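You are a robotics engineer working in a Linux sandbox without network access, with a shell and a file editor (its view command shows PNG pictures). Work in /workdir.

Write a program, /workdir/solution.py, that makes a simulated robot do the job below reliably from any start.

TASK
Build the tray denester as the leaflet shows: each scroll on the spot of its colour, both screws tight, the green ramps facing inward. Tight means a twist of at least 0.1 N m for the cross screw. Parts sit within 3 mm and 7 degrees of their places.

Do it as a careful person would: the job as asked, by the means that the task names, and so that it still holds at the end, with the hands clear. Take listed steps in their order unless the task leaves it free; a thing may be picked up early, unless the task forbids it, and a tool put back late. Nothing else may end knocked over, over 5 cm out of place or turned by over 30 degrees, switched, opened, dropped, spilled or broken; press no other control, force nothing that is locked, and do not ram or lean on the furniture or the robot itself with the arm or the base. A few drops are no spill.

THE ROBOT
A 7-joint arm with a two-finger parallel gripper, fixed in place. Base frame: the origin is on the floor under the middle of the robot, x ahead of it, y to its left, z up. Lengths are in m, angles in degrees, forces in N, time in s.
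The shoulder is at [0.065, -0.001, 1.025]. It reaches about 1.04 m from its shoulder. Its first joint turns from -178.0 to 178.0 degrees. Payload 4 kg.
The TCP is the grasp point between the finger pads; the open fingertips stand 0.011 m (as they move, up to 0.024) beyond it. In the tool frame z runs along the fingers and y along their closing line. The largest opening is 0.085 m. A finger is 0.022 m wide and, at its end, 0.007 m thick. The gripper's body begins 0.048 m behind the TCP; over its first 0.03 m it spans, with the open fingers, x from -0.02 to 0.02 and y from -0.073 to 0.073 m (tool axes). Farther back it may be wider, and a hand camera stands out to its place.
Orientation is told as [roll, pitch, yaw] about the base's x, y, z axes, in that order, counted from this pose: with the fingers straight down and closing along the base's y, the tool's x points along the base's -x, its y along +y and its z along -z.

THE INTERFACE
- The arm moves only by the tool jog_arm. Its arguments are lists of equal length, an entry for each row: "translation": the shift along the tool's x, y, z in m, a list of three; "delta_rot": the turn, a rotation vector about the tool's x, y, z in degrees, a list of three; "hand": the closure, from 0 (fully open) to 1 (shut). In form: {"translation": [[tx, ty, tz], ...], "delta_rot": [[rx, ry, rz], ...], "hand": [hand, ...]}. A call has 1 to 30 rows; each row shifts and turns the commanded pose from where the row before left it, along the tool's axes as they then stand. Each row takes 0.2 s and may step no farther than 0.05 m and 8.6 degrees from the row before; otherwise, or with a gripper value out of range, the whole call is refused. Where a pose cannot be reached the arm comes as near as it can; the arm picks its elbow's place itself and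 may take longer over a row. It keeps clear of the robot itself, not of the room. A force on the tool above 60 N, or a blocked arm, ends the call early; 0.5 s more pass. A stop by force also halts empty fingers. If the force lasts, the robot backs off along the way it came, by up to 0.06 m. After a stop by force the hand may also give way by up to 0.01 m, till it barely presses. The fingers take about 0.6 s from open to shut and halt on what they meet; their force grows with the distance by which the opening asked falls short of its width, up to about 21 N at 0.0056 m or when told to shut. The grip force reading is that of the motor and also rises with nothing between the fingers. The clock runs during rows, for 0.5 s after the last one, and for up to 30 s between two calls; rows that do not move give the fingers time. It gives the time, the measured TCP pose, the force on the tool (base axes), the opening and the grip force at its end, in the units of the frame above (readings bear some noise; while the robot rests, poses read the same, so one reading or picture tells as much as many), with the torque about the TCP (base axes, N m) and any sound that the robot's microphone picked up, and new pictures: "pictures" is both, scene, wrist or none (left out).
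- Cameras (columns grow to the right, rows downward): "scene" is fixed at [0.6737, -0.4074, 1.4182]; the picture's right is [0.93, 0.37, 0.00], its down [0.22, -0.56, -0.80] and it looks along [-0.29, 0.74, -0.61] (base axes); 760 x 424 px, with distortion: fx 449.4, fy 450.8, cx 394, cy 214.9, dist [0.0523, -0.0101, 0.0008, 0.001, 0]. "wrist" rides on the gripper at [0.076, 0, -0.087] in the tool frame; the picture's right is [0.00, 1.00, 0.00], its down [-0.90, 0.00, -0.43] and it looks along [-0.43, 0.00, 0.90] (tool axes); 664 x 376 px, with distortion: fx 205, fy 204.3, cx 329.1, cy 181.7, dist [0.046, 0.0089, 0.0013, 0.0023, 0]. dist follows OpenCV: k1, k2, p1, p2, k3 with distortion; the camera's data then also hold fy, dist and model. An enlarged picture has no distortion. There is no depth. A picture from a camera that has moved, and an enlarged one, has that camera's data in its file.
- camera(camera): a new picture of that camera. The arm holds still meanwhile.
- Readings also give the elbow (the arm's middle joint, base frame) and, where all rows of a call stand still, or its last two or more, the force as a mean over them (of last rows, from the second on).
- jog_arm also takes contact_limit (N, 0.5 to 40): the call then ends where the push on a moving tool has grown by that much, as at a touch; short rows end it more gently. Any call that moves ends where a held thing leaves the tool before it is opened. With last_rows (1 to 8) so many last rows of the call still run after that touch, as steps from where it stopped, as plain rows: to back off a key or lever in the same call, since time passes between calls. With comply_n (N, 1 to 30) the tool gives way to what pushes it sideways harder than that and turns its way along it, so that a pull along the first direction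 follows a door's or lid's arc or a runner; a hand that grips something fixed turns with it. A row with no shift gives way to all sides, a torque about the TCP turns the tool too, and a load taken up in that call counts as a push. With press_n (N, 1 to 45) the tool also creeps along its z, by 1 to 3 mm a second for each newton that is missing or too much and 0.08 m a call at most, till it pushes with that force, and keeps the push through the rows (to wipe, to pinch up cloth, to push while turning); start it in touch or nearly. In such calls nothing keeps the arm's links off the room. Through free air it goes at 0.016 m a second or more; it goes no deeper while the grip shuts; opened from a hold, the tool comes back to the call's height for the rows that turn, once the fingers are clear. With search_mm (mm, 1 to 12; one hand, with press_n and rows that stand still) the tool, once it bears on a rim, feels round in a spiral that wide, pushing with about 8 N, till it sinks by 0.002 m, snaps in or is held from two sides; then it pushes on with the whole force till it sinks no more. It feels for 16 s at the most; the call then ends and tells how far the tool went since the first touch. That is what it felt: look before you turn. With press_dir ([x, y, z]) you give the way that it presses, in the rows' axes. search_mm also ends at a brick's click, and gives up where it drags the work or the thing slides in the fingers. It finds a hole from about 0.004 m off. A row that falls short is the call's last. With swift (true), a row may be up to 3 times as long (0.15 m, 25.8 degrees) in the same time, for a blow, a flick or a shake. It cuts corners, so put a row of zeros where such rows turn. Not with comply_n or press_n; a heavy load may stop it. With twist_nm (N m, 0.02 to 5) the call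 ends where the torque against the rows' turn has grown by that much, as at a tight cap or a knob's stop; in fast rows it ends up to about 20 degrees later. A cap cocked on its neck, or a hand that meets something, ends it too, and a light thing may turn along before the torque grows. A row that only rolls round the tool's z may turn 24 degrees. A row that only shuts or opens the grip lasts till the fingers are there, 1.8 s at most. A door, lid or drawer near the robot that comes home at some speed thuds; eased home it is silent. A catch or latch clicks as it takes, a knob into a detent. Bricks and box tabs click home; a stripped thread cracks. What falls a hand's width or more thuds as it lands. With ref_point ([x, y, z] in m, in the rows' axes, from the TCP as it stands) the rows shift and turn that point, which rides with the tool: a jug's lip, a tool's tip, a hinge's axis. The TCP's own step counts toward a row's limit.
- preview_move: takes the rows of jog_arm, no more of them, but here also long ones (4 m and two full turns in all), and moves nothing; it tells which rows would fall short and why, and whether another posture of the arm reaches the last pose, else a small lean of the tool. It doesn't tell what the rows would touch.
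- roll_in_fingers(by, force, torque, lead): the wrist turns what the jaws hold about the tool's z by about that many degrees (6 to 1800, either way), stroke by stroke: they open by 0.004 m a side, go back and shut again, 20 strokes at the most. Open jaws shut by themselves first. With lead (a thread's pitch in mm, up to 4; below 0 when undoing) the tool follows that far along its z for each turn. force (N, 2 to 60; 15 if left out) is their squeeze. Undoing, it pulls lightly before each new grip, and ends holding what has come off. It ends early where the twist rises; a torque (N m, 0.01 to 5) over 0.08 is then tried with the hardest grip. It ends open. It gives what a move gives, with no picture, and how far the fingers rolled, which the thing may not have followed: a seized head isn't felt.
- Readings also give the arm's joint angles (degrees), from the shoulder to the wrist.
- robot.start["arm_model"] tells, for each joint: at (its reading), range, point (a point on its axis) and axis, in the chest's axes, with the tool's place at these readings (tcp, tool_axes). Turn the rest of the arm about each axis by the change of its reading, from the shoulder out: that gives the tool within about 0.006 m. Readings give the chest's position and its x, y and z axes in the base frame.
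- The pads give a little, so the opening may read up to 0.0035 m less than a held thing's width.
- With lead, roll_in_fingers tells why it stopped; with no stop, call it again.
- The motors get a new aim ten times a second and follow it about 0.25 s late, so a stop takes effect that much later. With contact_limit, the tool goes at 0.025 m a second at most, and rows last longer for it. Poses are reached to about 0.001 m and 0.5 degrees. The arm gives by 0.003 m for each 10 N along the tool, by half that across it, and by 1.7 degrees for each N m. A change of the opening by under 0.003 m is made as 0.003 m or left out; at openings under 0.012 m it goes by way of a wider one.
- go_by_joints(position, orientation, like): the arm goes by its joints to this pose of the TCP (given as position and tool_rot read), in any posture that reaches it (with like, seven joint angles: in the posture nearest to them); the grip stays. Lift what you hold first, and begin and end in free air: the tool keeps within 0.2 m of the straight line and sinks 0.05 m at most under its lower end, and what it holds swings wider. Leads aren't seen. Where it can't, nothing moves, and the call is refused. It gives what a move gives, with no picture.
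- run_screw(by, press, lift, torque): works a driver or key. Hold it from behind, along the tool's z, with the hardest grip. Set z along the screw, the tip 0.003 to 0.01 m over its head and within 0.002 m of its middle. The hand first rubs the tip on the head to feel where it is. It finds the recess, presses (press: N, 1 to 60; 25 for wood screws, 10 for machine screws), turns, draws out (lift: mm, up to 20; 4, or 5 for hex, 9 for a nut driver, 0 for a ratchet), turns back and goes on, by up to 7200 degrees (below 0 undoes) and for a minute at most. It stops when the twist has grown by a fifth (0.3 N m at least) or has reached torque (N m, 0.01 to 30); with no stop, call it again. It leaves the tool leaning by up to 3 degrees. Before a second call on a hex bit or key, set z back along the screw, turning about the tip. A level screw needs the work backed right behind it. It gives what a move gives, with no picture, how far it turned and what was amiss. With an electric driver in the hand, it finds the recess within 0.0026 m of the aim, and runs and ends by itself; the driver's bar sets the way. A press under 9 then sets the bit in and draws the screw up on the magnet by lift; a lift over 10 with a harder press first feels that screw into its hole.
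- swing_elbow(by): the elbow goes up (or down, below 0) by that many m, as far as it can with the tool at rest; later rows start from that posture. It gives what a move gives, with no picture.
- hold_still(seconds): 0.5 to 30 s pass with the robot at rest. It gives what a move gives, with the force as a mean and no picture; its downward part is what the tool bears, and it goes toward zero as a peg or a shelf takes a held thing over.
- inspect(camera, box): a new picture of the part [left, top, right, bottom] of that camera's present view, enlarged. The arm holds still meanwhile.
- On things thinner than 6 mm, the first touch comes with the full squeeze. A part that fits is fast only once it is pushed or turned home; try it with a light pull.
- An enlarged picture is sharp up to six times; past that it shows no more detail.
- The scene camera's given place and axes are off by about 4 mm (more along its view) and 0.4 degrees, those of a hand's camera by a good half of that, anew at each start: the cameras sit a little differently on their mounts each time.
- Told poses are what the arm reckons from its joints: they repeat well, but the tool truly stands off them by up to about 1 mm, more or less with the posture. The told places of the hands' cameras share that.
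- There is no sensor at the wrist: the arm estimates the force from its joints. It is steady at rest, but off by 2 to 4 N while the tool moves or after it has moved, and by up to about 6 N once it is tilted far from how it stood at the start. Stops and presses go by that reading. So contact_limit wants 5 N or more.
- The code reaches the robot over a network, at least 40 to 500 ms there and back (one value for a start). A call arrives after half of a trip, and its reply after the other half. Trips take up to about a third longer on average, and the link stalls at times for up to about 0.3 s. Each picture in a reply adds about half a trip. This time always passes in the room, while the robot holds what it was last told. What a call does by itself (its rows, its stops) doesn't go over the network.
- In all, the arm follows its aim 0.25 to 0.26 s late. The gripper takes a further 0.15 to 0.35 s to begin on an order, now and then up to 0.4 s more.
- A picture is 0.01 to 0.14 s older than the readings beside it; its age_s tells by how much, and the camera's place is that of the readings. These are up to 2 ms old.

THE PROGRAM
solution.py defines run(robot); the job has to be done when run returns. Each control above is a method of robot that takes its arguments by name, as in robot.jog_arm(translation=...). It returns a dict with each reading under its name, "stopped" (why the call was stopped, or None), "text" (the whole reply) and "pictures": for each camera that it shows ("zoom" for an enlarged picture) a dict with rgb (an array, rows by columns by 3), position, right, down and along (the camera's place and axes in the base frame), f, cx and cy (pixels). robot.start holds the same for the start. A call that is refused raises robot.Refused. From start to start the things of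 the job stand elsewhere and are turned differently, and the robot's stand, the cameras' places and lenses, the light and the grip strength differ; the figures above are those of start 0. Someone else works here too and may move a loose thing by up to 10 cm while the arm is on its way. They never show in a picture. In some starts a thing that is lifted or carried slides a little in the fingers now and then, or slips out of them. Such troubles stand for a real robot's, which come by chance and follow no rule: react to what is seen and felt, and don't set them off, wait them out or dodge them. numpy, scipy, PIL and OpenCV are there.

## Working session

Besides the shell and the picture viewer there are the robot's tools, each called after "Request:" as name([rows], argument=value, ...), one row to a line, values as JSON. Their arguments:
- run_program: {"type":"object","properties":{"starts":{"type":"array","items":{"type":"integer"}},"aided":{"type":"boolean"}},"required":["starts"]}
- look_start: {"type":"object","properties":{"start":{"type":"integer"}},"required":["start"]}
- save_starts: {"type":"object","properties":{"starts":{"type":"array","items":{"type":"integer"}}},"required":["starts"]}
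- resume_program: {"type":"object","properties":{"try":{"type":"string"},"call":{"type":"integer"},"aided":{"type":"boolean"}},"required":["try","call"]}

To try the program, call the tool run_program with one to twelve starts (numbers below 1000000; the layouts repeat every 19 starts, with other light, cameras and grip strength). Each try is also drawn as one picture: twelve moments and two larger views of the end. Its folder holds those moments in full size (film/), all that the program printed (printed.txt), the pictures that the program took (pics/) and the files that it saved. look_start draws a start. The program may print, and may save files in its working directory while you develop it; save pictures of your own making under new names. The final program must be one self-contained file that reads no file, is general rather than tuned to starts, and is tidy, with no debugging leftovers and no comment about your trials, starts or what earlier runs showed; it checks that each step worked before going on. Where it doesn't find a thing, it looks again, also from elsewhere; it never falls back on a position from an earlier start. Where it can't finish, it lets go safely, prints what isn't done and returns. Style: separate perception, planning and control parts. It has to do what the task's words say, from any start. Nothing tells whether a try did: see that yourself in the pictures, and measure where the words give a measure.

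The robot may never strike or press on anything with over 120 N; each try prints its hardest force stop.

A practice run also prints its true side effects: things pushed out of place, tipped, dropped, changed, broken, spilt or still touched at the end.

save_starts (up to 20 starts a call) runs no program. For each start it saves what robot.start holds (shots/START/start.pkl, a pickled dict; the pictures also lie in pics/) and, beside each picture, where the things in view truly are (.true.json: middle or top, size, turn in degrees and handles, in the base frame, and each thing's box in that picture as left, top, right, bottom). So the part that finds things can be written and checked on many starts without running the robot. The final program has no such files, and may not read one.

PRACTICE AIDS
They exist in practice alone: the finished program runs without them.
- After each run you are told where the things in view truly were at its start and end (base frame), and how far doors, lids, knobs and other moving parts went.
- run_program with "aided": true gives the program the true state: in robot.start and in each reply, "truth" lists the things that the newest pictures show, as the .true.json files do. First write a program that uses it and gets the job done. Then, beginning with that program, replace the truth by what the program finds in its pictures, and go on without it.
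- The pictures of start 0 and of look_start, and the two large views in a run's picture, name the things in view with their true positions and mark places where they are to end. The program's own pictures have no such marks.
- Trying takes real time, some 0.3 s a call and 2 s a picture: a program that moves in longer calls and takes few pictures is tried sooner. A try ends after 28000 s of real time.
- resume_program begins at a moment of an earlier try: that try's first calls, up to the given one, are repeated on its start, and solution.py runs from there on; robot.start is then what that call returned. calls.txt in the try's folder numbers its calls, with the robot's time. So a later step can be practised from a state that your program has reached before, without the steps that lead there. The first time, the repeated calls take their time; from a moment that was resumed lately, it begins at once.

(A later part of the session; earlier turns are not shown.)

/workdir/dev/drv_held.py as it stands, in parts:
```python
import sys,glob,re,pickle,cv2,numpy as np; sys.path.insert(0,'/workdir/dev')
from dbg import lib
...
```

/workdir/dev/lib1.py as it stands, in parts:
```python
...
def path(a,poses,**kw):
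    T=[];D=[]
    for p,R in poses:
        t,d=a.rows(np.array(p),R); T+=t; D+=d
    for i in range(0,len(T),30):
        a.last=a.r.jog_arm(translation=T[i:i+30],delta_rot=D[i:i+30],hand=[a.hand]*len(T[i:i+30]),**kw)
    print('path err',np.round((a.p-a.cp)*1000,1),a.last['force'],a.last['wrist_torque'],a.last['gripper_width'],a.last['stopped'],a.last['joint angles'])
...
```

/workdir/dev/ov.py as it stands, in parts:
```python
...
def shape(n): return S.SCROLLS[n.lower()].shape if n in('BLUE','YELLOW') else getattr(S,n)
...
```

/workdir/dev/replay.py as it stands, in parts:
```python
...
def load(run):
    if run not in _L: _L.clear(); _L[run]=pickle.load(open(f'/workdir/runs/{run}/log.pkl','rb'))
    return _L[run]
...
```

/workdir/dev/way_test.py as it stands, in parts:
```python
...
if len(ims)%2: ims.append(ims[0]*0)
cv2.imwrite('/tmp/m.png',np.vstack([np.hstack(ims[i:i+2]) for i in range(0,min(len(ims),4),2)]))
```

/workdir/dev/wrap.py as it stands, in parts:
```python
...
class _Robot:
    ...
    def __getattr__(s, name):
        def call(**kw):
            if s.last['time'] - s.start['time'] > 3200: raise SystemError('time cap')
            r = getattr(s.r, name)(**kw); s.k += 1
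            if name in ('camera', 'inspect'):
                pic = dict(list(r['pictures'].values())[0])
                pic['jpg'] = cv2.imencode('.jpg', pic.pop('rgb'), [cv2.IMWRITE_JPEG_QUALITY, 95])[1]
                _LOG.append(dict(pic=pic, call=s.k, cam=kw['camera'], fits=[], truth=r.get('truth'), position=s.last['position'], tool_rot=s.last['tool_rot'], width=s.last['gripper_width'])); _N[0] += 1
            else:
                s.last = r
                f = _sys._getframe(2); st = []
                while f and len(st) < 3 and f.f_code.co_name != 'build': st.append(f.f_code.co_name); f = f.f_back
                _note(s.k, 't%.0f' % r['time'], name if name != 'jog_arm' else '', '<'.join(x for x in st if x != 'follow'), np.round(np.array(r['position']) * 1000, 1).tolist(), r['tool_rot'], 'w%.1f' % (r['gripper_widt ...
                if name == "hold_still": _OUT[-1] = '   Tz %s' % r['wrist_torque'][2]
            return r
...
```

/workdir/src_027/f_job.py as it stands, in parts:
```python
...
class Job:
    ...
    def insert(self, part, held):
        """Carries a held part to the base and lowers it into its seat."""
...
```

Request:
run_program(starts=[137,138,139,140,141,142,143,144,145,146,147,148])

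```text
start 137: the program ran to its end; ended at 1723 s after 667 calls; force stops 0; side effects: none; picture: runs/046_start137/film.png
truly, at the start (base frame, m): blue scroll middle [0.039, 0.559, 0.784], turned -45.0 degrees; blue scroll middle [0.178, 0.418, 0.784], turned -45.0 degrees; yellow scroll middle [0.086, 0.512, 0.784], turned -45.0 degrees; yellow scroll middle [0.132, 0.465, 0.784], turned -45.0 degrees; guide rod middle [0.089, 0.608, 0.813], turned -45.0 degrees; guide rod middle [0.135, 0.561, 0.813], turned -45.0 degrees; guide rod middle [0.182, 0.514, 0.813], turned -45.0 degrees; guide rod middle [0.228, 0.467, 0.813], turned -45.0 degrees; bearing bar middle [0.492, 0.113, 0.772], turned -57.0 degrees; end guide middle [0.602, 0.073, 0.795], turned -57.0 degrees; bearing bar middle [0.568, -0.003, 0.772], turned -57.0 degrees; end guide middle [0.641, 0.014, 0.795], turned -57.0 degrees; top frame middle [0.286, 0.59, 0.757], turned -44.0 degrees; cross screw middle [0.534, 0.177, 0.771], turned -57.0 degrees; cross screw middle [0.564, 0.131, 0.771], turned -57.0 degrees; parts board middle [0.134, 0.513, 0.75], turned -45.0 degrees
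truly, at the end (base frame, m): blue scroll middle [0.347, 0.347, 0.794], turned -46.0 degrees; blue scroll middle [0.494, 0.381, 0.794], turned -42.0 degrees; yellow scroll middle [0.404, 0.291, 0.794], turned -45.0 degrees; yellow scroll middle [0.438, 0.438, 0.794], turned -45.0 degrees; guide rod middle [0.326, 0.383, 0.841], turned -45.0 degrees; guide rod middle [0.439, 0.269, 0.841], turned -45.0 degrees; guide rod middle [0.402, 0.459, 0.841], turned -45.0 degrees; guide rod middle [0.515, 0.346, 0.841], turned -45.0 degrees; bearing bar middle [0.466, 0.409, 0.81], turned 134.0 degrees; end guide middle [0.365, 0.421, 0.805], turned 135.0 degrees; bearing bar middle [0.375, 0.319, 0.81], turned 134.0 degrees; end guide middle [0.477, 0.308, 0.805], turned -45.0 degrees; top frame middle [0.421, 0.364, 0.899], turned -45.0 degrees; cross screw middle [0.375, 0.319, 0.809], turned 155.0 degrees; hoop rest middle [0.287, 0.59, 0.746], turned -44.0 degrees; leaflet middle [0.656, 0.571, 0.873], turned -31.0 degrees
The blue scroll: it has slipped from the fingers.
The cross screw: it doesn't go in.

start 138: the program ran to its end; ended at 1740 s after 615 calls; force stops 0; side effects: none; picture: runs/046_start138/film.png
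truly, at the start (base frame, m): blue scroll middle [0.071, 0.495, 0.784], turned -47.0 degrees; blue scroll middle [0.207, 0.35, 0.784], turned -47.0 degrees; yellow scroll middle [0.116, 0.446, 0.784], turned -47.0 degrees; yellow scroll middle [0.161, 0.398, 0.784], turned -47.0 degrees; guide rod middle [0.122, 0.543, 0.813], turned -47.0 degrees; guide rod middle [0.167, 0.495, 0.813], turned -47.0 degrees; guide rod middle [0.212, 0.446, 0.813], turned -47.0 degrees; guide rod middle [0.257, 0.398, 0.813], turned -47.0 degrees; bearing bar middle [0.565, 0.024, 0.772], turned -52.0 degrees; end guide middle [0.678, -0.007, 0.795], turned -52.0 degrees; bearing bar middle [0.65, -0.084, 0.772], turned -52.0 degrees; end guide middle [0.721, -0.062, 0.795], turned -52.0 degrees; top frame middle [0.352, 0.501, 0.757], turned -41.0 degrees; cross screw middle [0.601, 0.092, 0.771], turned -52.0 degrees; cross screw middle [0.635, 0.049, 0.771], turned -52.0 degrees; parts board middle [0.635, -0.008, 0.758], turned -52.0 degrees
truly, at the end (base frame, m): blue scroll middle [0.419, 0.276, 0.794], turned -45.0 degrees; blue scroll middle [0.565, 0.31, 0.794], turned -45.0 degrees; yellow scroll middle [0.475, 0.219, 0.794], turned -44.0 degrees; yellow scroll middle [0.509, 0.367, 0.794], turned -45.0 degrees; guide rod middle [0.397, 0.312, 0.841], turned -45.0 degrees; guide rod middle [0.51, 0.199, 0.841], turned -51.0 degrees; guide rod middle [0.473, 0.388, 0.84], turned -45.0 degrees; guide rod middle [0.586, 0.275, 0.841], turned -45.0 degrees; bearing bar middle [0.537, 0.338, 0.81], turned -46.0 degrees; end guide middle [0.435, 0.35, 0.805], turned 135.0 degrees; bearing bar middle [0.447, 0.248, 0.81], turned -46.0 degrees; end guide middle [0.548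, 0.237, 0.805], turned -45.0 degrees; top frame middle [0.491, 0.293, 0.899], turned 135.0 degrees; cross screw middle [0.537, 0.339, 0.809], turned 138.0 degrees; cross screw middle [0.446, 0.248, 0.809], turned 136.0 degrees; leaflet middle [0.704, 0.443, 0.873], turned -46.0 degrees
The driver: it has slipped from the fingers.

start 139: the program ran to its end; ended at 1565 s after 577 calls; force stops 0; side effects: none; picture: runs/046_start139/film.png
truly, at the start (base frame, m): blue scroll middle [0.022, 0.592, 0.784], turned -44.0 degrees; blue scroll middle [0.165, 0.455, 0.784], turned -44.0 degrees; yellow scroll middle [0.07, 0.547, 0.784], turned -44.0 degrees; yellow scroll middle [0.118, 0.501, 0.784], turned -44.0 degrees; guide rod middle [0.071, 0.643, 0.813], turned -44.0 degrees; guide rod middle [0.119, 0.597, 0.813], turned -44.0 degrees; guide rod middle [0.166, 0.551, 0.813], turned -44.0 degrees; guide rod middle [0.214, 0.506, 0.813], turned -44.0 degrees; bearing bar middle [0.48, 0.193, 0.772], turned -50.0 degrees; end guide middle [0.594, 0.166, 0.795], turned -50.0 degrees; bearing bar middle [0.569, 0.087, 0.772], turned -50.0 degrees; end guide middle [0.64, 0.113, 0.795], turned -50.0 degrees; top frame middle [0.237, 0.701, 0.757], turned -17.0 degrees; parts board middle [0.118, 0.549, 0.75], turned -44.0 degrees
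truly, at the end (base frame, m): blue scroll middle [0.347, 0.418, 0.794], turned -44.0 degrees; blue scroll middle [0.494, 0.452, 0.794], turned -45.0 degrees; yellow scroll middle [0.403, 0.361, 0.794], turned -45.0 degrees; yellow scroll middle [0.438, 0.509, 0.794], turned -44.0 degrees; guide rod middle [0.326, 0.453, 0.841], turned -42.0 degrees; guide rod middle [0.439, 0.34, 0.841], turned -45.0 degrees; guide rod middle [0.402, 0.53, 0.841], turned -45.0 degrees; guide rod middle [0.515, 0.416, 0.841], turned -45.0 degrees; bearing bar middle [0.466, 0.481, 0.81], turned 134.0 degrees; end guide middle [0.365, 0.491, 0.805], turned 135.0 degrees; bearing bar middle [0.375, 0.39, 0.81], turned 134.0 degrees; end guide middle [0.477, 0.379, 0.805], turned -45.0 degrees; top frame middle [0.421, 0.435, 0.899], turned -45.0 degrees; cross screw middle [0.466, 0.48, 0.809], turned 85.0 degrees; cross screw middle [0.375, 0.39, 0.809], turned 84.0 degrees; cross screwdriver middle [0.645, 0.358, 0.755], turned 124.0 degrees
The guide rod: it has slipped from the fingers.

start 140: the program ran to its end; ended at 1683 s after 627 calls; force stops 0; side effects: none; picture: runs/046_start140/film.png
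truly, at the start (base frame, m): blue scroll middle [0.086, 0.487, 0.784], turned -44.0 degrees; blue scroll middle [0.23, 0.351, 0.784], turned -44.0 degrees; yellow scroll middle [0.134, 0.442, 0.784], turned -44.0 degrees; yellow scroll middle [0.182, 0.396, 0.784], turned -44.0 degrees; guide rod middle [0.135, 0.538, 0.813], turned -44.0 degrees; guide rod middle [0.182, 0.493, 0.813], turned -44.0 degrees; guide rod middle [0.23, 0.447, 0.813], turned -44.0 degrees; guide rod middle [0.278, 0.402, 0.813], turned -44.0 degrees; bearing bar middle [0.561, 0.049, 0.772], turned -50.0 degrees; end guide middle [0.675, 0.023, 0.795], turned -50.0 degrees; bearing bar middle [0.65, -0.056, 0.772], turned -50.0 degrees; end guide middle [0.721, -0.031, 0.795], turned -50.0 degrees; top frame middle [0.299, 0.615, 0.757], turned -27.0 degrees; cross screw middle [0.594, 0.118, 0.771], turned -50.0 degrees; parts board middle [0.632, 0.019, 0.758], turned -50.0 degrees; cross screwdriver middle [0.671, 0.188, 0.755], turned 119.0 degrees
truly, at the end (base frame, m): blue scroll middle [0.382, 0.311, 0.794], turned -45.0 degrees; blue scroll middle [0.53, 0.346, 0.794], turned -45.0 degrees; yellow scroll middle [0.439, 0.255, 0.794], turned -45.0 degrees; yellow scroll middle [0.473, 0.402, 0.794], turned -45.0 degrees; guide rod middle [0.361, 0.347, 0.841], turned -45.0 degrees; guide rod middle [0.474, 0.234, 0.841], turned -44.0 degrees; guide rod middle [0.438, 0.424, 0.841], turned -45.0 degrees; guide rod middle [0.551, 0.31, 0.841], turned -45.0 degrees; bearing bar middle [0.501, 0.374, 0.81], turned -46.0 degrees; end guide middle [0.399, 0.386, 0.805], turned 135.0 degrees; bearing bar middle [0.41, 0.283, 0.81], turned -46.0 degrees; end guide middle [0.513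, 0.272, 0.805], turned -45.0 degrees; top frame middle [0.456, 0.329, 0.899], turned 135.0 degrees; cross screw middle [0.411, 0.284, 0.809], turned 135.0 degrees; leaflet middle [0.706, 0.504, 0.873], turned -30.0 degrees; cross screwdriver middle [0.67, 0.189, 0.755], turned 118.0 degrees
The blue scroll: it isn't where it was.

start 141: the program ran to its end; ended at 1375 s after 570 calls; force stops 0; side effects: none; picture: runs/046_start141/film.png
truly, at the start (base frame, m): blue scroll middle [0.177, 0.508, 0.784], turned -40.0 degrees; blue scroll middle [0.329, 0.382, 0.784], turned -40.0 degrees; yellow scroll middle [0.228, 0.466, 0.784], turned -40.0 degrees; yellow scroll middle [0.279, 0.424, 0.784], turned -40.0 degrees; guide rod middle [0.221, 0.562, 0.813], turned -40.0 degrees; guide rod middle [0.272, 0.52, 0.813], turned -40.0 degrees; guide rod middle [0.323, 0.478, 0.813], turned -40.0 degrees; guide rod middle [0.374, 0.436, 0.813], turned -40.0 degrees; bearing bar middle [0.632, 0.069, 0.772], turned -39.0 degrees; end guide middle [0.749, 0.064, 0.795], turned -39.0 degrees; bearing bar middle [0.739, -0.018, 0.772], turned -39.0 degrees; end guide middle [0.804, 0.02, 0.795], turned -39.0 degrees; top frame middle [0.377, 0.627, 0.757], turned -35.0 degrees; cross screw middle [0.653, 0.143, 0.771], turned -39.0 degrees; cross screw middle [0.695, 0.108, 0.771], turned -39.0 degrees; parts board middle [0.275, 0.472, 0.75], turned -40.0 degrees
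truly, at the end (base frame, m): blue scroll middle [0.489, 0.347, 0.794], turned -45.0 degrees; blue scroll middle [0.636, 0.382, 0.794], turned -45.0 degrees; yellow scroll middle [0.545, 0.291, 0.794], turned -45.0 degrees; yellow scroll middle [0.579, 0.438, 0.794], turned -43.0 degrees; guide rod middle [0.467, 0.383, 0.841], turned -45.0 degrees; guide rod middle [0.58, 0.269, 0.841], turned -38.0 degrees; guide rod middle [0.544, 0.459, 0.84], turned -45.0 degrees; guide rod middle [0.657, 0.346, 0.84], turned -45.0 degrees; bearing bar middle [0.608, 0.41, 0.81], turned -46.0 degrees; end guide middle [0.506, 0.421, 0.805], turned 135.0 degrees; bearing bar middle [0.517, 0.319, 0.81], turned -46.0 degrees; end guide middle [0.618, 0.308, 0.805], turned -45.0 degrees; top frame middle [0.562, 0.364, 0.899], turned 135.0 degrees; cross screw middle [0.517, 0.319, 0.809], turned 127.0 degrees; leaflet middle [0.771, 0.56, 0.873], turned -53.0 degrees; parts board middle [0.275, 0.472, 0.75], turned -40.0 degrees

start 142: the program ran to its end; ended at 2013 s after 718 calls; force stops 0; side effects: none; picture: runs/046_start142/film.png
truly, at the start (base frame, m): blue scroll middle [0.089, 0.509, 0.784], turned -53.0 degrees; blue scroll middle [0.207, 0.35, 0.784], turned -53.0 degrees; yellow scroll middle [0.128, 0.456, 0.784], turned -53.0 degrees; yellow scroll middle [0.168, 0.403, 0.784], turned -53.0 degrees; guide rod middle [0.145, 0.551, 0.813], turned -53.0 degrees; guide rod middle [0.184, 0.498, 0.813], turned -53.0 degrees; guide rod middle [0.224, 0.445, 0.813], turned -53.0 degrees; guide rod middle [0.263, 0.392, 0.813], turned -53.0 degrees; bearing bar middle [0.523, 0.028, 0.772], turned -43.0 degrees; end guide middle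 [0.64, 0.015, 0.795], turned -43.0 degrees; bearing bar middle [0.624, -0.066, 0.772], turned -43.0 degrees; end guide middle [0.691, -0.033, 0.795], turned -43.0 degrees; top frame middle [0.347, 0.642, 0.757], turned -76.0 degrees; cross screw middle [0.549, 0.101, 0.771], turned -43.0 degrees; cross screw middle [0.589, 0.063, 0.771], turned -43.0 degrees; parts board middle [0.598, 0.007, 0.758], turned -43.0 degrees
truly, at the end (base frame, m): blue scroll middle [0.383, 0.312, 0.794], turned -45.0 degrees; blue scroll middle [0.53, 0.346, 0.794], turned -44.0 degrees; yellow scroll middle [0.439, 0.256, 0.794], turned -45.0 degrees; yellow scroll middle [0.474, 0.402, 0.794], turned -45.0 degrees; guide rod middle [0.361, 0.347, 0.841], turned -52.0 degrees; guide rod middle [0.474, 0.234, 0.841], turned -45.0 degrees; guide rod middle [0.438, 0.424, 0.841], turned -45.0 degrees; guide rod middle [0.551, 0.31, 0.841], turned -45.0 degrees; bearing bar middle [0.502, 0.374, 0.81], turned -46.0 degrees; end guide middle [0.4, 0.386, 0.805], turned 135.0 degrees; bearing bar middle [0.411, 0.283, 0.81], turned -46.0 degrees; end guide middle [0.513, 0.272, 0.805], turned -45.0 degrees; top frame middle [0.456, 0.329, 0.899], turned 135.0 degrees; cross screw middle [0.411, 0.284, 0.809], turned 136.0 degrees; leaflet middle [0.725, 0.505, 0.873], turned -48.0 degrees; parts board middle [0.176, 0.451, 0.75], turned -53.0 degrees
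The blue scroll: it isn't where it was.
The driver: it has slipped from the fingers.
The driver: it has slipped from the fingers.
The end guide: it met something on its way.
The end guide: it doesn't go in.

start 143: the program ran to its end; ended at 1582 s after 631 calls; force stops 0; side effects: none; picture: runs/046_start143/film.png
truly, at the start (base frame, m): blue scroll middle [0.026, 0.517, 0.784], turned -44.0 degrees; blue scroll middle [0.169, 0.38, 0.784], turned -44.0 degrees; yellow scroll middle [0.074, 0.471, 0.784], turned -44.0 degrees; yellow scroll middle [0.121, 0.425, 0.784], turned -44.0 degrees; guide rod middle [0.074, 0.567, 0.813], turned -44.0 degrees; guide rod middle [0.122, 0.521, 0.813], turned -44.0 degrees; guide rod middle [0.17, 0.476, 0.813], turned -44.0 degrees; guide rod middle [0.217, 0.43, 0.813], turned -44.0 degrees; bearing bar middle [0.56, 0.041, 0.772], turned -52.0 degrees; end guide middle [0.673, 0.01, 0.795], turned -52.0 degrees; bearing bar middle [0.645, -0.068, 0.772], turned -52.0 degrees; end guide middle [0.716, -0.046, 0.795], turned -52.0 degrees; top frame middle [0.283, 0.596, 0.757], turned -68.0 degrees; cross screw middle [0.596, 0.108, 0.771], turned -52.0 degrees; cross screw middle [0.63, 0.065, 0.771], turned -52.0 degrees; parts board middle [0.122, 0.473, 0.75], turned -44.0 degrees
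truly, at the end (base frame, m): blue scroll middle [0.383, 0.311, 0.794], turned -45.0 degrees; blue scroll middle [0.529, 0.346, 0.794], turned -45.0 degrees; yellow scroll middle [0.44, 0.255, 0.794], turned -45.0 degrees; yellow scroll middle [0.473, 0.403, 0.794], turned -47.0 degrees; guide rod middle [0.361, 0.347, 0.841], turned -45.0 degrees; guide rod middle [0.474, 0.234, 0.841], turned -45.0 degrees; guide rod middle [0.438, 0.423, 0.841], turned -45.0 degrees; guide rod middle [0.551, 0.31, 0.841], turned -45.0 degrees; bearing bar middle [0.502, 0.374, 0.81], turned -46.0 degrees; end guide middle [0.4, 0.385, 0.805], turned 135.0 degrees; bearing bar middle [0.411, 0.283, 0.81], turned -46.0 degrees; end guide middle [0.513, 0.272, 0.805], turned -45.0 degrees; top frame middle [0.456, 0.329, 0.899], turned 135.0 degrees; cross screw middle [0.411, 0.284, 0.809], turned -95.0 degrees; leaflet middle [0.656, 0.551, 0.873], turned -39.0 degrees; hoop rest middle [0.283, 0.596, 0.746], turned -68.0 degrees
The yellow scroll: it isn't where it was.

start 144: the program ran to its end; ended at 1392 s after 552 calls; force stops 0; side effects: none; picture: runs/046_start144/film.png
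truly, at the start (base frame, m): blue scroll middle [0.133, 0.593, 0.784], turned -52.0 degrees; blue scroll middle [0.255, 0.436, 0.784], turned -52.0 degrees; yellow scroll middle [0.174, 0.541, 0.784], turned -52.0 degrees; yellow scroll middle [0.214, 0.488, 0.784], turned -52.0 degrees; guide rod middle [0.188, 0.636, 0.813], turned -52.0 degrees; guide rod middle [0.229, 0.583, 0.813], turned -52.0 degrees; guide rod middle [0.269, 0.531, 0.813], turned -52.0 degrees; guide rod middle [0.31, 0.479, 0.813], turned -52.0 degrees; bearing bar middle [0.611, 0.135, 0.772], turned -49.0 degrees; end guide middle [0.726, 0.111, 0.795], turned -49.0 degrees; bearing bar middle [0.703, 0.031, 0.772], turned -49.0 degrees; end guide middle [0.772, 0.058, 0.795], turned -49.0 degrees; top frame middle [0.484, 0.714, 0.757], turned -14.0 degrees; parts board middle [0.683, 0.106, 0.758], turned -49.0 degrees
truly, at the end (base frame, m): blue scroll middle [0.453, 0.382, 0.794], turned -45.0 degrees; blue scroll middle [0.601, 0.416, 0.794], turned -45.0 degrees; yellow scroll middle [0.51, 0.326, 0.794], turned -45.0 degrees; yellow scroll middle [0.544, 0.473, 0.794], turned -45.0 degrees; guide rod middle [0.432, 0.418, 0.841], turned -45.0 degrees; guide rod middle [0.545, 0.305, 0.841], turned -45.0 degrees; guide rod middle [0.508, 0.494, 0.841], turned -45.0 degrees; guide rod middle [0.622, 0.381, 0.841], turned -45.0 degrees; bearing bar middle [0.573, 0.444, 0.81], turned -46.0 degrees; end guide middle [0.471, 0.456, 0.805], turned 135.0 degrees; bearing bar middle [0.481, 0.355, 0.81], turned -45.0 degrees; end guide middle [0.583, 0.343, 0.805], turned -45.0 degrees; top frame middle [0.527, 0.399, 0.899], turned -45.0 degrees; cross screw middle [0.482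, 0.354, 0.809], turned 141.0 degrees; leaflet middle [0.78, 0.481, 0.873], turned -66.0 degrees; cross screwdriver middle [0.76, 0.198, 0.755], turned 133.0 degrees

start 145: the program ran to its end; ended at 1384 s after 570 calls; force stops 0; side effects: none; picture: runs/046_start145/film.png
truly, at the start (base frame, m): blue scroll middle [0.035, 0.621, 0.784], turned -45.0 degrees; blue scroll middle [0.174, 0.48, 0.784], turned -45.0 degrees; yellow scroll middle [0.081, 0.574, 0.784], turned -45.0 degrees; yellow scroll middle [0.128, 0.527, 0.784], turned -45.0 degrees; guide rod middle [0.085, 0.67, 0.813], turned -45.0 degrees; guide rod middle [0.131, 0.623, 0.813], turned -45.0 degrees; guide rod middle [0.177, 0.576, 0.813], turned -45.0 degrees; guide rod middle [0.224, 0.529, 0.813], turned -45.0 degrees; bearing bar middle [0.526, 0.15, 0.772], turned -42.0 degrees; end guide middle [0.643, 0.14, 0.795], turned -42.0 degrees; bearing bar middle [0.63, 0.059, 0.772], turned -42.0 degrees; end guide middle [0.696, 0.094, 0.795], turned -42.0 degrees; top frame middle [0.317, 0.706, 0.757], turned -46.0 degrees; cross screw middle [0.55, 0.223, 0.771], turned -42.0 degrees; cross screw middle [0.591, 0.187, 0.771], turned -42.0 degrees; parts board middle [0.129, 0.575, 0.75], turned -45.0 degrees
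truly, at the end (base frame, m): blue scroll middle [0.347, 0.418, 0.794], turned -45.0 degrees; blue scroll middle [0.494, 0.452, 0.794], turned -45.0 degrees; yellow scroll middle [0.403, 0.361, 0.794], turned -45.0 degrees; yellow scroll middle [0.437, 0.509, 0.794], turned -45.0 degrees; guide rod middle [0.326, 0.453, 0.841], turned -45.0 degrees; guide rod middle [0.439, 0.34, 0.841], turned -45.0 degrees; guide rod middle [0.402, 0.53, 0.841], turned -45.0 degrees; guide rod middle [0.515, 0.416, 0.841], turned -45.0 degrees; bearing bar middle [0.466, 0.48, 0.81], turned 134.0 degrees; end guide middle [0.364, 0.491, 0.805], turned 135.0 degrees; bearing bar middle [0.375, 0.39, 0.81], turned 135.0 degrees; end guide middle [0.477, 0.378, 0.805], turned -45.0 degrees; top frame middle [0.421, 0.435, 0.899], turned -45.0 degrees; cross screw middle [0.466, 0.48, 0.809], turned 136.0 degrees; cross screw middle [0.375, 0.39, 0.809], turned 147.0 degrees; leaflet middle [0.694, 0.541, 0.873], turned -42.0 degrees

start 146: the program ran to its end; ended at 1484 s after 575 calls; force stops 0; side effects: none; picture: runs/046_start146/film.png
truly, at the start (base frame, m): blue scroll middle [0.113, 0.544, 0.784], turned -44.0 degrees; blue scroll middle [0.255, 0.406, 0.784], turned -44.0 degrees; yellow scroll middle [0.16, 0.498, 0.784], turned -44.0 degrees; yellow scroll middle [0.208, 0.452, 0.784], turned -44.0 degrees; guide rod middle [0.162, 0.594, 0.813], turned -44.0 degrees; guide rod middle [0.209, 0.548, 0.813], turned -44.0 degrees; guide rod middle [0.256, 0.502, 0.813], turned -44.0 degrees; guide rod middle [0.304, 0.456, 0.813], turned -44.0 degrees; bearing bar middle [0.544, 0.095, 0.772], turned -50.0 degrees; end guide middle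 [0.658, 0.068, 0.795], turned -50.0 degrees; bearing bar middle [0.632, -0.011, 0.772], turned -50.0 degrees; end guide middle [0.703, 0.014, 0.795], turned -50.0 degrees; top frame middle [0.375, 0.627, 0.757], turned -44.0 degrees; cross screw middle [0.577, 0.163, 0.771], turned -50.0 degrees; cross screw middle [0.613, 0.121, 0.771], turned -50.0 degrees; parts board middle [0.615, 0.064, 0.758], turned -50.0 degrees
truly, at the end (base frame, m): blue scroll middle [0.418, 0.347, 0.794], turned -45.0 degrees; blue scroll middle [0.565, 0.381, 0.794], turned -45.0 degrees; yellow scroll middle [0.474, 0.291, 0.794], turned -45.0 degrees; yellow scroll middle [0.509, 0.438, 0.794], turned -45.0 degrees; guide rod middle [0.397, 0.383, 0.841], turned -45.0 degrees; guide rod middle [0.51, 0.269, 0.841], turned -45.0 degrees; guide rod middle [0.473, 0.459, 0.841], turned -45.0 degrees; guide rod middle [0.586, 0.346, 0.841], turned -45.0 degrees; bearing bar middle [0.537, 0.409, 0.81], turned -46.0 degrees; end guide middle [0.435, 0.421, 0.805], turned 135.0 degrees; bearing bar middle [0.446, 0.319, 0.81], turned -46.0 degrees; end guide middle [0.548, 0.307, 0.805], turned -45.0 degrees; top frame middle [0.491, 0.364, 0.899], turned 135.0 degrees; cross screw middle [0.446, 0.319, 0.809], turned 132.0 degrees; cross screwdriver middle [0.691, 0.186, 0.755], turned 131.0 degrees; hoop rest middle [0.375, 0.627, 0.746], turned -44.0 degrees

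start 147: the program ran to its end; ended at 1487 s after 553 calls; force stops 0; side effects: none; picture: runs/046_start147/film.png
truly, at the start (base frame, m): blue scroll middle [0.012, 0.61, 0.784], turned -41.0 degrees; blue scroll middle [0.161, 0.48, 0.784], turned -41.0 degrees; yellow scroll middle [0.062, 0.567, 0.784], turned -41.0 degrees; yellow scroll middle [0.111, 0.523, 0.784], turned -41.0 degrees; guide rod middle [0.058, 0.663, 0.813], turned -41.0 degrees; guide rod middle [0.108, 0.619, 0.813], turned -41.0 degrees; guide rod middle [0.157, 0.576, 0.813], turned -41.0 degrees; guide rod middle [0.207, 0.532, 0.813], turned -41.0 degrees; bearing bar middle [0.498, 0.127, 0.772], turned -45.0 degrees; end guide middle [0.613, 0.109, 0.795], turned -45.0 degrees; bearing bar middle [0.595, 0.029, 0.772], turned -45.0 degrees; end guide middle [0.663, 0.06, 0.795], turned -45.0 degrees; top frame middle [0.258, 0.702, 0.757], turned -38.0 degrees; cross screw middle [0.525, 0.198, 0.771], turned -45.0 degrees; cross screw middle [0.564, 0.159, 0.771], turned -45.0 degrees; parts board middle [0.109, 0.571, 0.75], turned -41.0 degrees
truly, at the end (base frame, m): blue scroll middle [0.347, 0.418, 0.794], turned -45.0 degrees; blue scroll middle [0.494, 0.452, 0.794], turned -45.0 degrees; yellow scroll middle [0.404, 0.361, 0.794], turned -45.0 degrees; yellow scroll middle [0.438, 0.509, 0.794], turned -45.0 degrees; guide rod middle [0.326, 0.453, 0.841], turned -45.0 degrees; guide rod middle [0.439, 0.34, 0.841], turned -45.0 degrees; guide rod middle [0.402, 0.53, 0.841], turned -45.0 degrees; guide rod middle [0.515, 0.417, 0.841], turned -45.0 degrees; bearing bar middle [0.466, 0.48, 0.81], turned 134.0 degrees; end guide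 middle [0.365, 0.491, 0.805], turned 135.0 degrees; bearing bar middle [0.376, 0.39, 0.81], turned 134.0 degrees; end guide middle [0.478, 0.379, 0.805], turned -45.0 degrees; top frame middle [0.421, 0.435, 0.899], turned -45.0 degrees; cross screw middle [0.466, 0.48, 0.809], turned 90.0 degrees; cross screw middle [0.375, 0.39, 0.809], turned 139.0 degrees; leaflet middle [0.638, 0.59, 0.873], turned -49.0 degrees

start 148: the program ran to its end; ended at 2065 s after 718 calls; force stops 0; side effects: none; picture: runs/046_start148/film.png
truly, at the start (base frame, m): blue scroll middle [0.068, 0.63, 0.784], turned -36.0 degrees; blue scroll middle [0.228, 0.513, 0.784], turned -36.0 degrees; yellow scroll middle [0.121, 0.591, 0.784], turned -36.0 degrees; yellow scroll middle [0.174, 0.552, 0.784], turned -36.0 degrees; guide rod middle [0.11, 0.687, 0.813], turned -36.0 degrees; guide rod middle [0.163, 0.647, 0.813], turned -36.0 degrees; guide rod middle [0.216, 0.608, 0.813], turned -36.0 degrees; guide rod middle [0.269, 0.569, 0.813], turned -36.0 degrees; bearing bar middle [0.567, 0.189, 0.772], turned -53.0 degrees; end guide middle [0.679, 0.156, 0.795], turned -53.0 degrees; bearing bar middle [0.65, 0.079, 0.772], turned -53.0 degrees; end guide middle [0.722, 0.1, 0.795], turned -53.0 degrees; top frame middle [0.338, 0.704, 0.757], turned -43.0 degrees; cross screw middle [0.604, 0.256, 0.771], turned -53.0 degrees; cross screw middle [0.637, 0.212, 0.771], turned -53.0 degrees; parts board middle [0.169, 0.6, 0.75], turned -36.0 degrees
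truly, at the end (base frame, m): blue scroll middle [0.418, 0.418, 0.794], turned -44.0 degrees; blue scroll middle [0.565, 0.452, 0.794], turned -44.0 degrees; yellow scroll middle [0.475, 0.362, 0.794], turned -45.0 degrees; yellow scroll middle [0.508, 0.509, 0.794], turned -47.0 degrees; guide rod middle [0.397, 0.453, 0.841], turned -45.0 degrees; guide rod middle [0.51, 0.34, 0.84], turned -45.0 degrees; guide rod middle [0.473, 0.53, 0.841], turned -45.0 degrees; guide rod middle [0.586, 0.416, 0.841], turned -45.0 degrees; bearing bar middle [0.537, 0.48, 0.81], turned 134.0 degrees; end guide middle [0.435, 0.491, 0.805], turned 135.0 degrees; bearing bar middle [0.446, 0.389, 0.81], turned 135.0 degrees; end guide middle [0.548, 0.379, 0.805], turned -45.0 degrees; top frame middle [0.491, 0.435, 0.899], turned -45.0 degrees; cross screw middle [0.537, 0.48, 0.809], turned 83.0 degrees; cross screw middle [0.446, 0.39, 0.809], turned 98.0 degrees; leaflet middle [0.733, 0.523, 0.873], turned -57.0 degrees
The yellow scroll: it isn't where it was.
The blue scroll: it doesn't go in.
The top frame: it has slipped from the fingers.
```

```bash
cd /workdir; ls runs/046_start142/pics | tail -6; cat > /tmp/far.py <<'E'
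import glob,json,cv2,numpy as np,re,sys
sys.path.insert(0,'/workdir/dev')
base={137:(.421,.364),138:(.491,.293),139:(.421,.435),140:(.456,.329),141:(.562,.364),142:(.456,.329),143:(.456,.329),144:(.527,.399),145:(.421,.435),146:(.491,.364),147:(.421,.435),148:(.491,.435)}
tiles=[]
for s,(x,y) in base.items():
    row=[]
    for sign in (1,-1):
        P=np.array([x+sign*.0453,y+sign*.0453,.817]); best=None
        fs=sorted(glob.glob(f'/workdir/runs/046_start{s}/pics/*.json'))
        for f in fs[::-1]:
            try: c=json.load(open(f))
            except Exception: continue
            if 'position' not in c: continue
            d=P-np.array(c['position']); z=d@c['along']
            if z<0.03 or z>0.26: continue
            ff=c.get('f',c.get('fx')); u=c['cx']+ff*(d@c['right'])/z; v=c['cy']+ff*(d@c['down'])/z; r=int(0.016*ff/z)
            im=cv2.imread(f[:-5]+'.png')
            if im is None or r<22 or not(r<u<im.shape[1]-r and r<v<im.shape[0]-r): continue
            t=cv2.resize(im[int(v)-r:int(v)+r,int(u)-r:int(u)+r],(130,130),interpolation=cv2.INTER_CUBIC)
            cv2.putText(t,f'{s} {"far" if sign>0 else "near"} {len(fs)-fs.index(f)}',(2,12),0,0.4,(0,255,0),1)
            row.append(t)
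            if len(row)%3==0: break
        while len(row)%3 or len(row)<(3 if sign>0 else 6): row.append(np.zeros((130,130,3),np.uint8))
    tiles.append(np.hstack(row))
cv2.imwrite('/tmp/m.png',np.vstack([np.hstack(tiles[i:i+2]) for i in range(0,12,2)]))
E
python /tmp/far.py
```

```text
765_wrist.json
765_wrist.png
767_wrist.json
767_wrist.png
772_zoom.json
772_zoom.png
```

View /tmp/m.png

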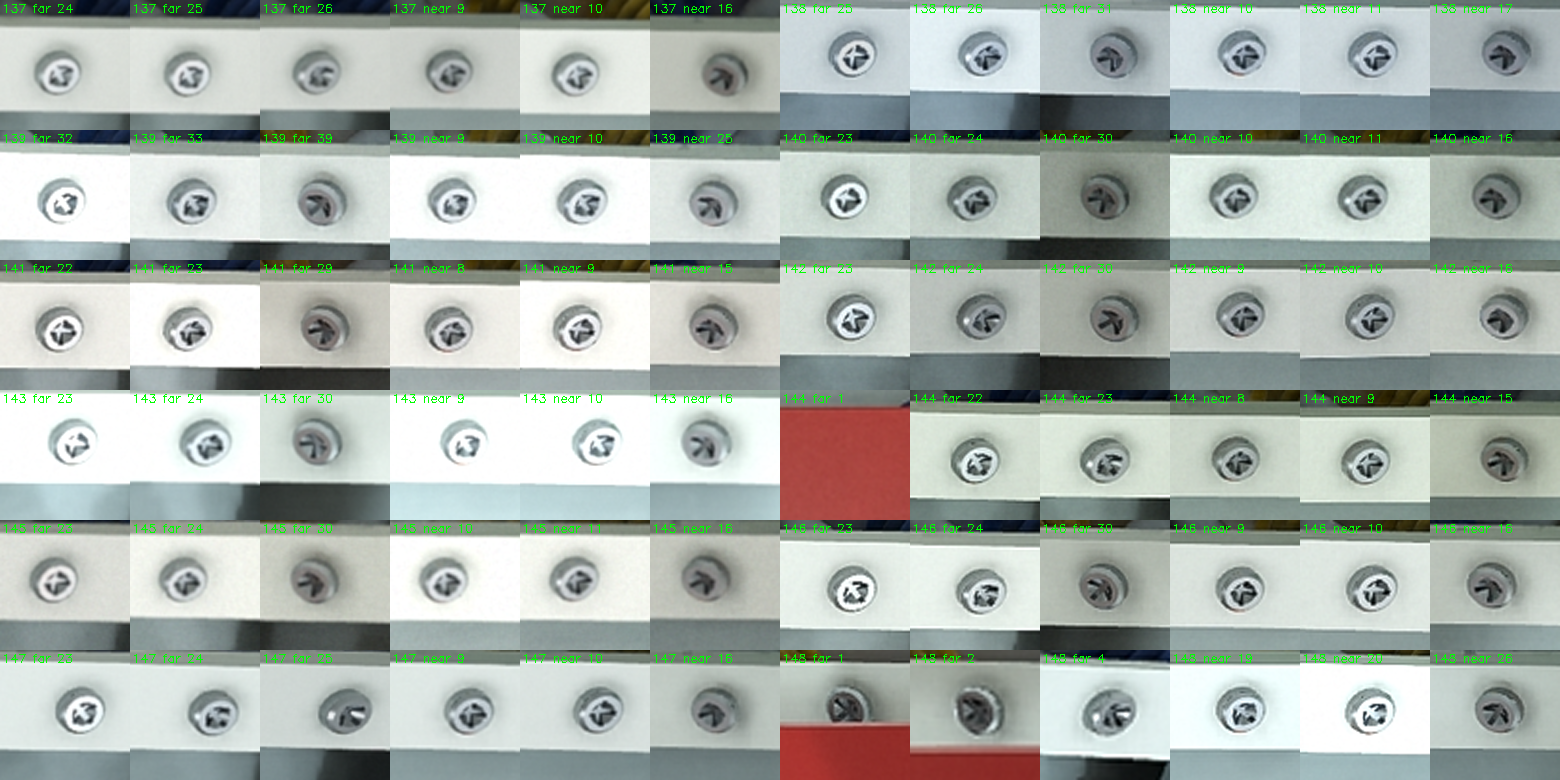

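View /workdir/runs/046_start142/film.png

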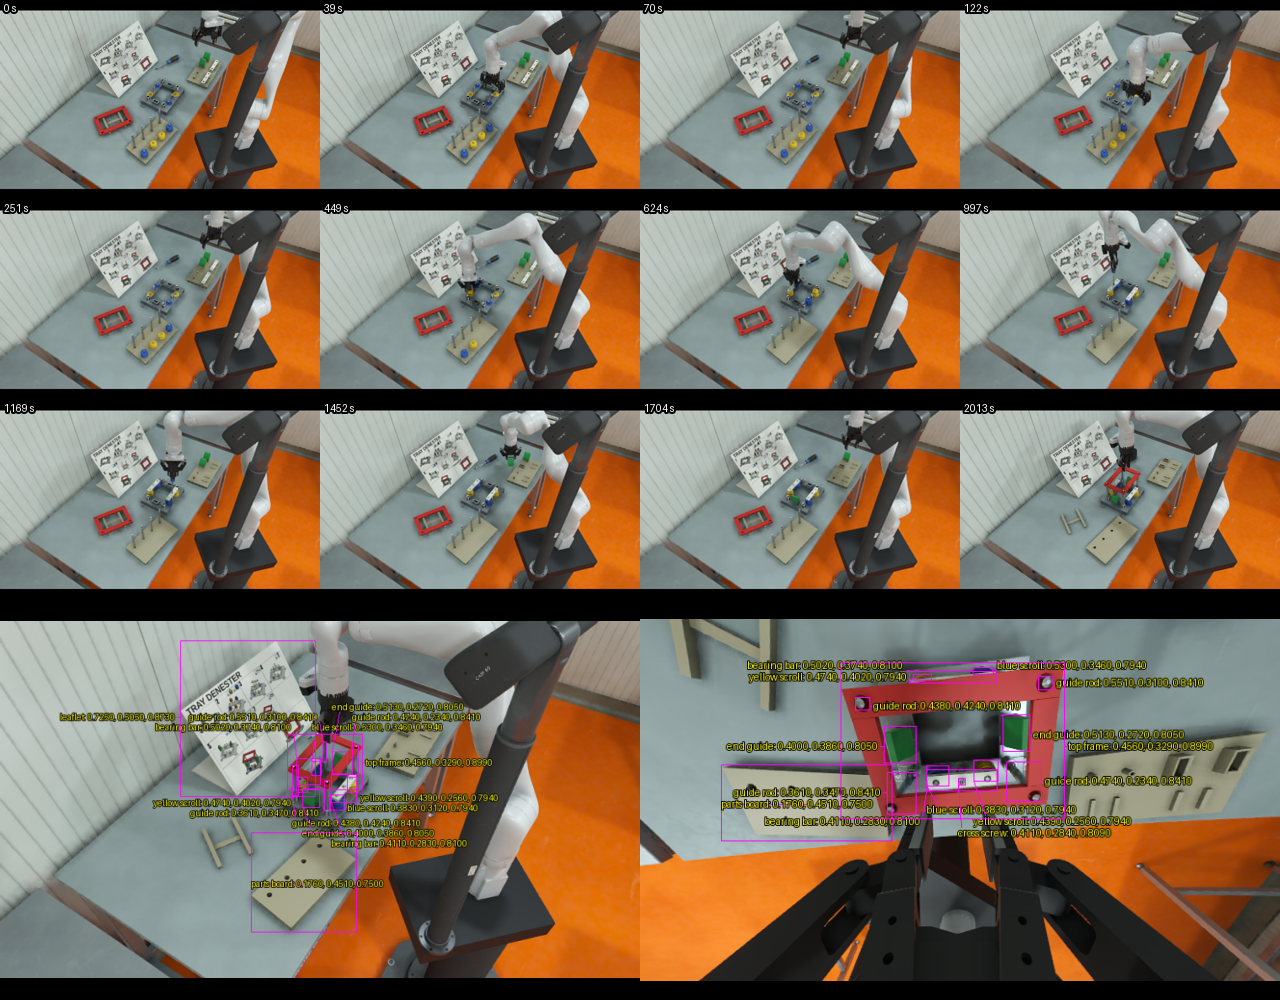

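```bash
cd /workdir; md5sum solution.py runs/046_start148/solution.py; cat runs/046_start1*/printed.txt | sort | uniq -c
```

```text
2a46c7055468fb02b7faaf761a188e0f  solution.py
2a46c7055468fb02b7faaf761a188e0f  runs/046_start148/solution.py
      1 The blue scroll: it doesn't go in.
      1 The blue scroll: it has slipped from the fingers.
      2 The blue scroll: it isn't where it was.
      1 The cross screw: it doesn't go in.
      3 The driver: it has slipped from the fingers.
      1 The end guide: it doesn't go in.
      1 The end guide: it met something on its way.
      1 The guide rod: it has slipped from the fingers.
      1 The top frame: it has slipped from the fingers.
      2 The yellow scroll: it isn't where it was.
```

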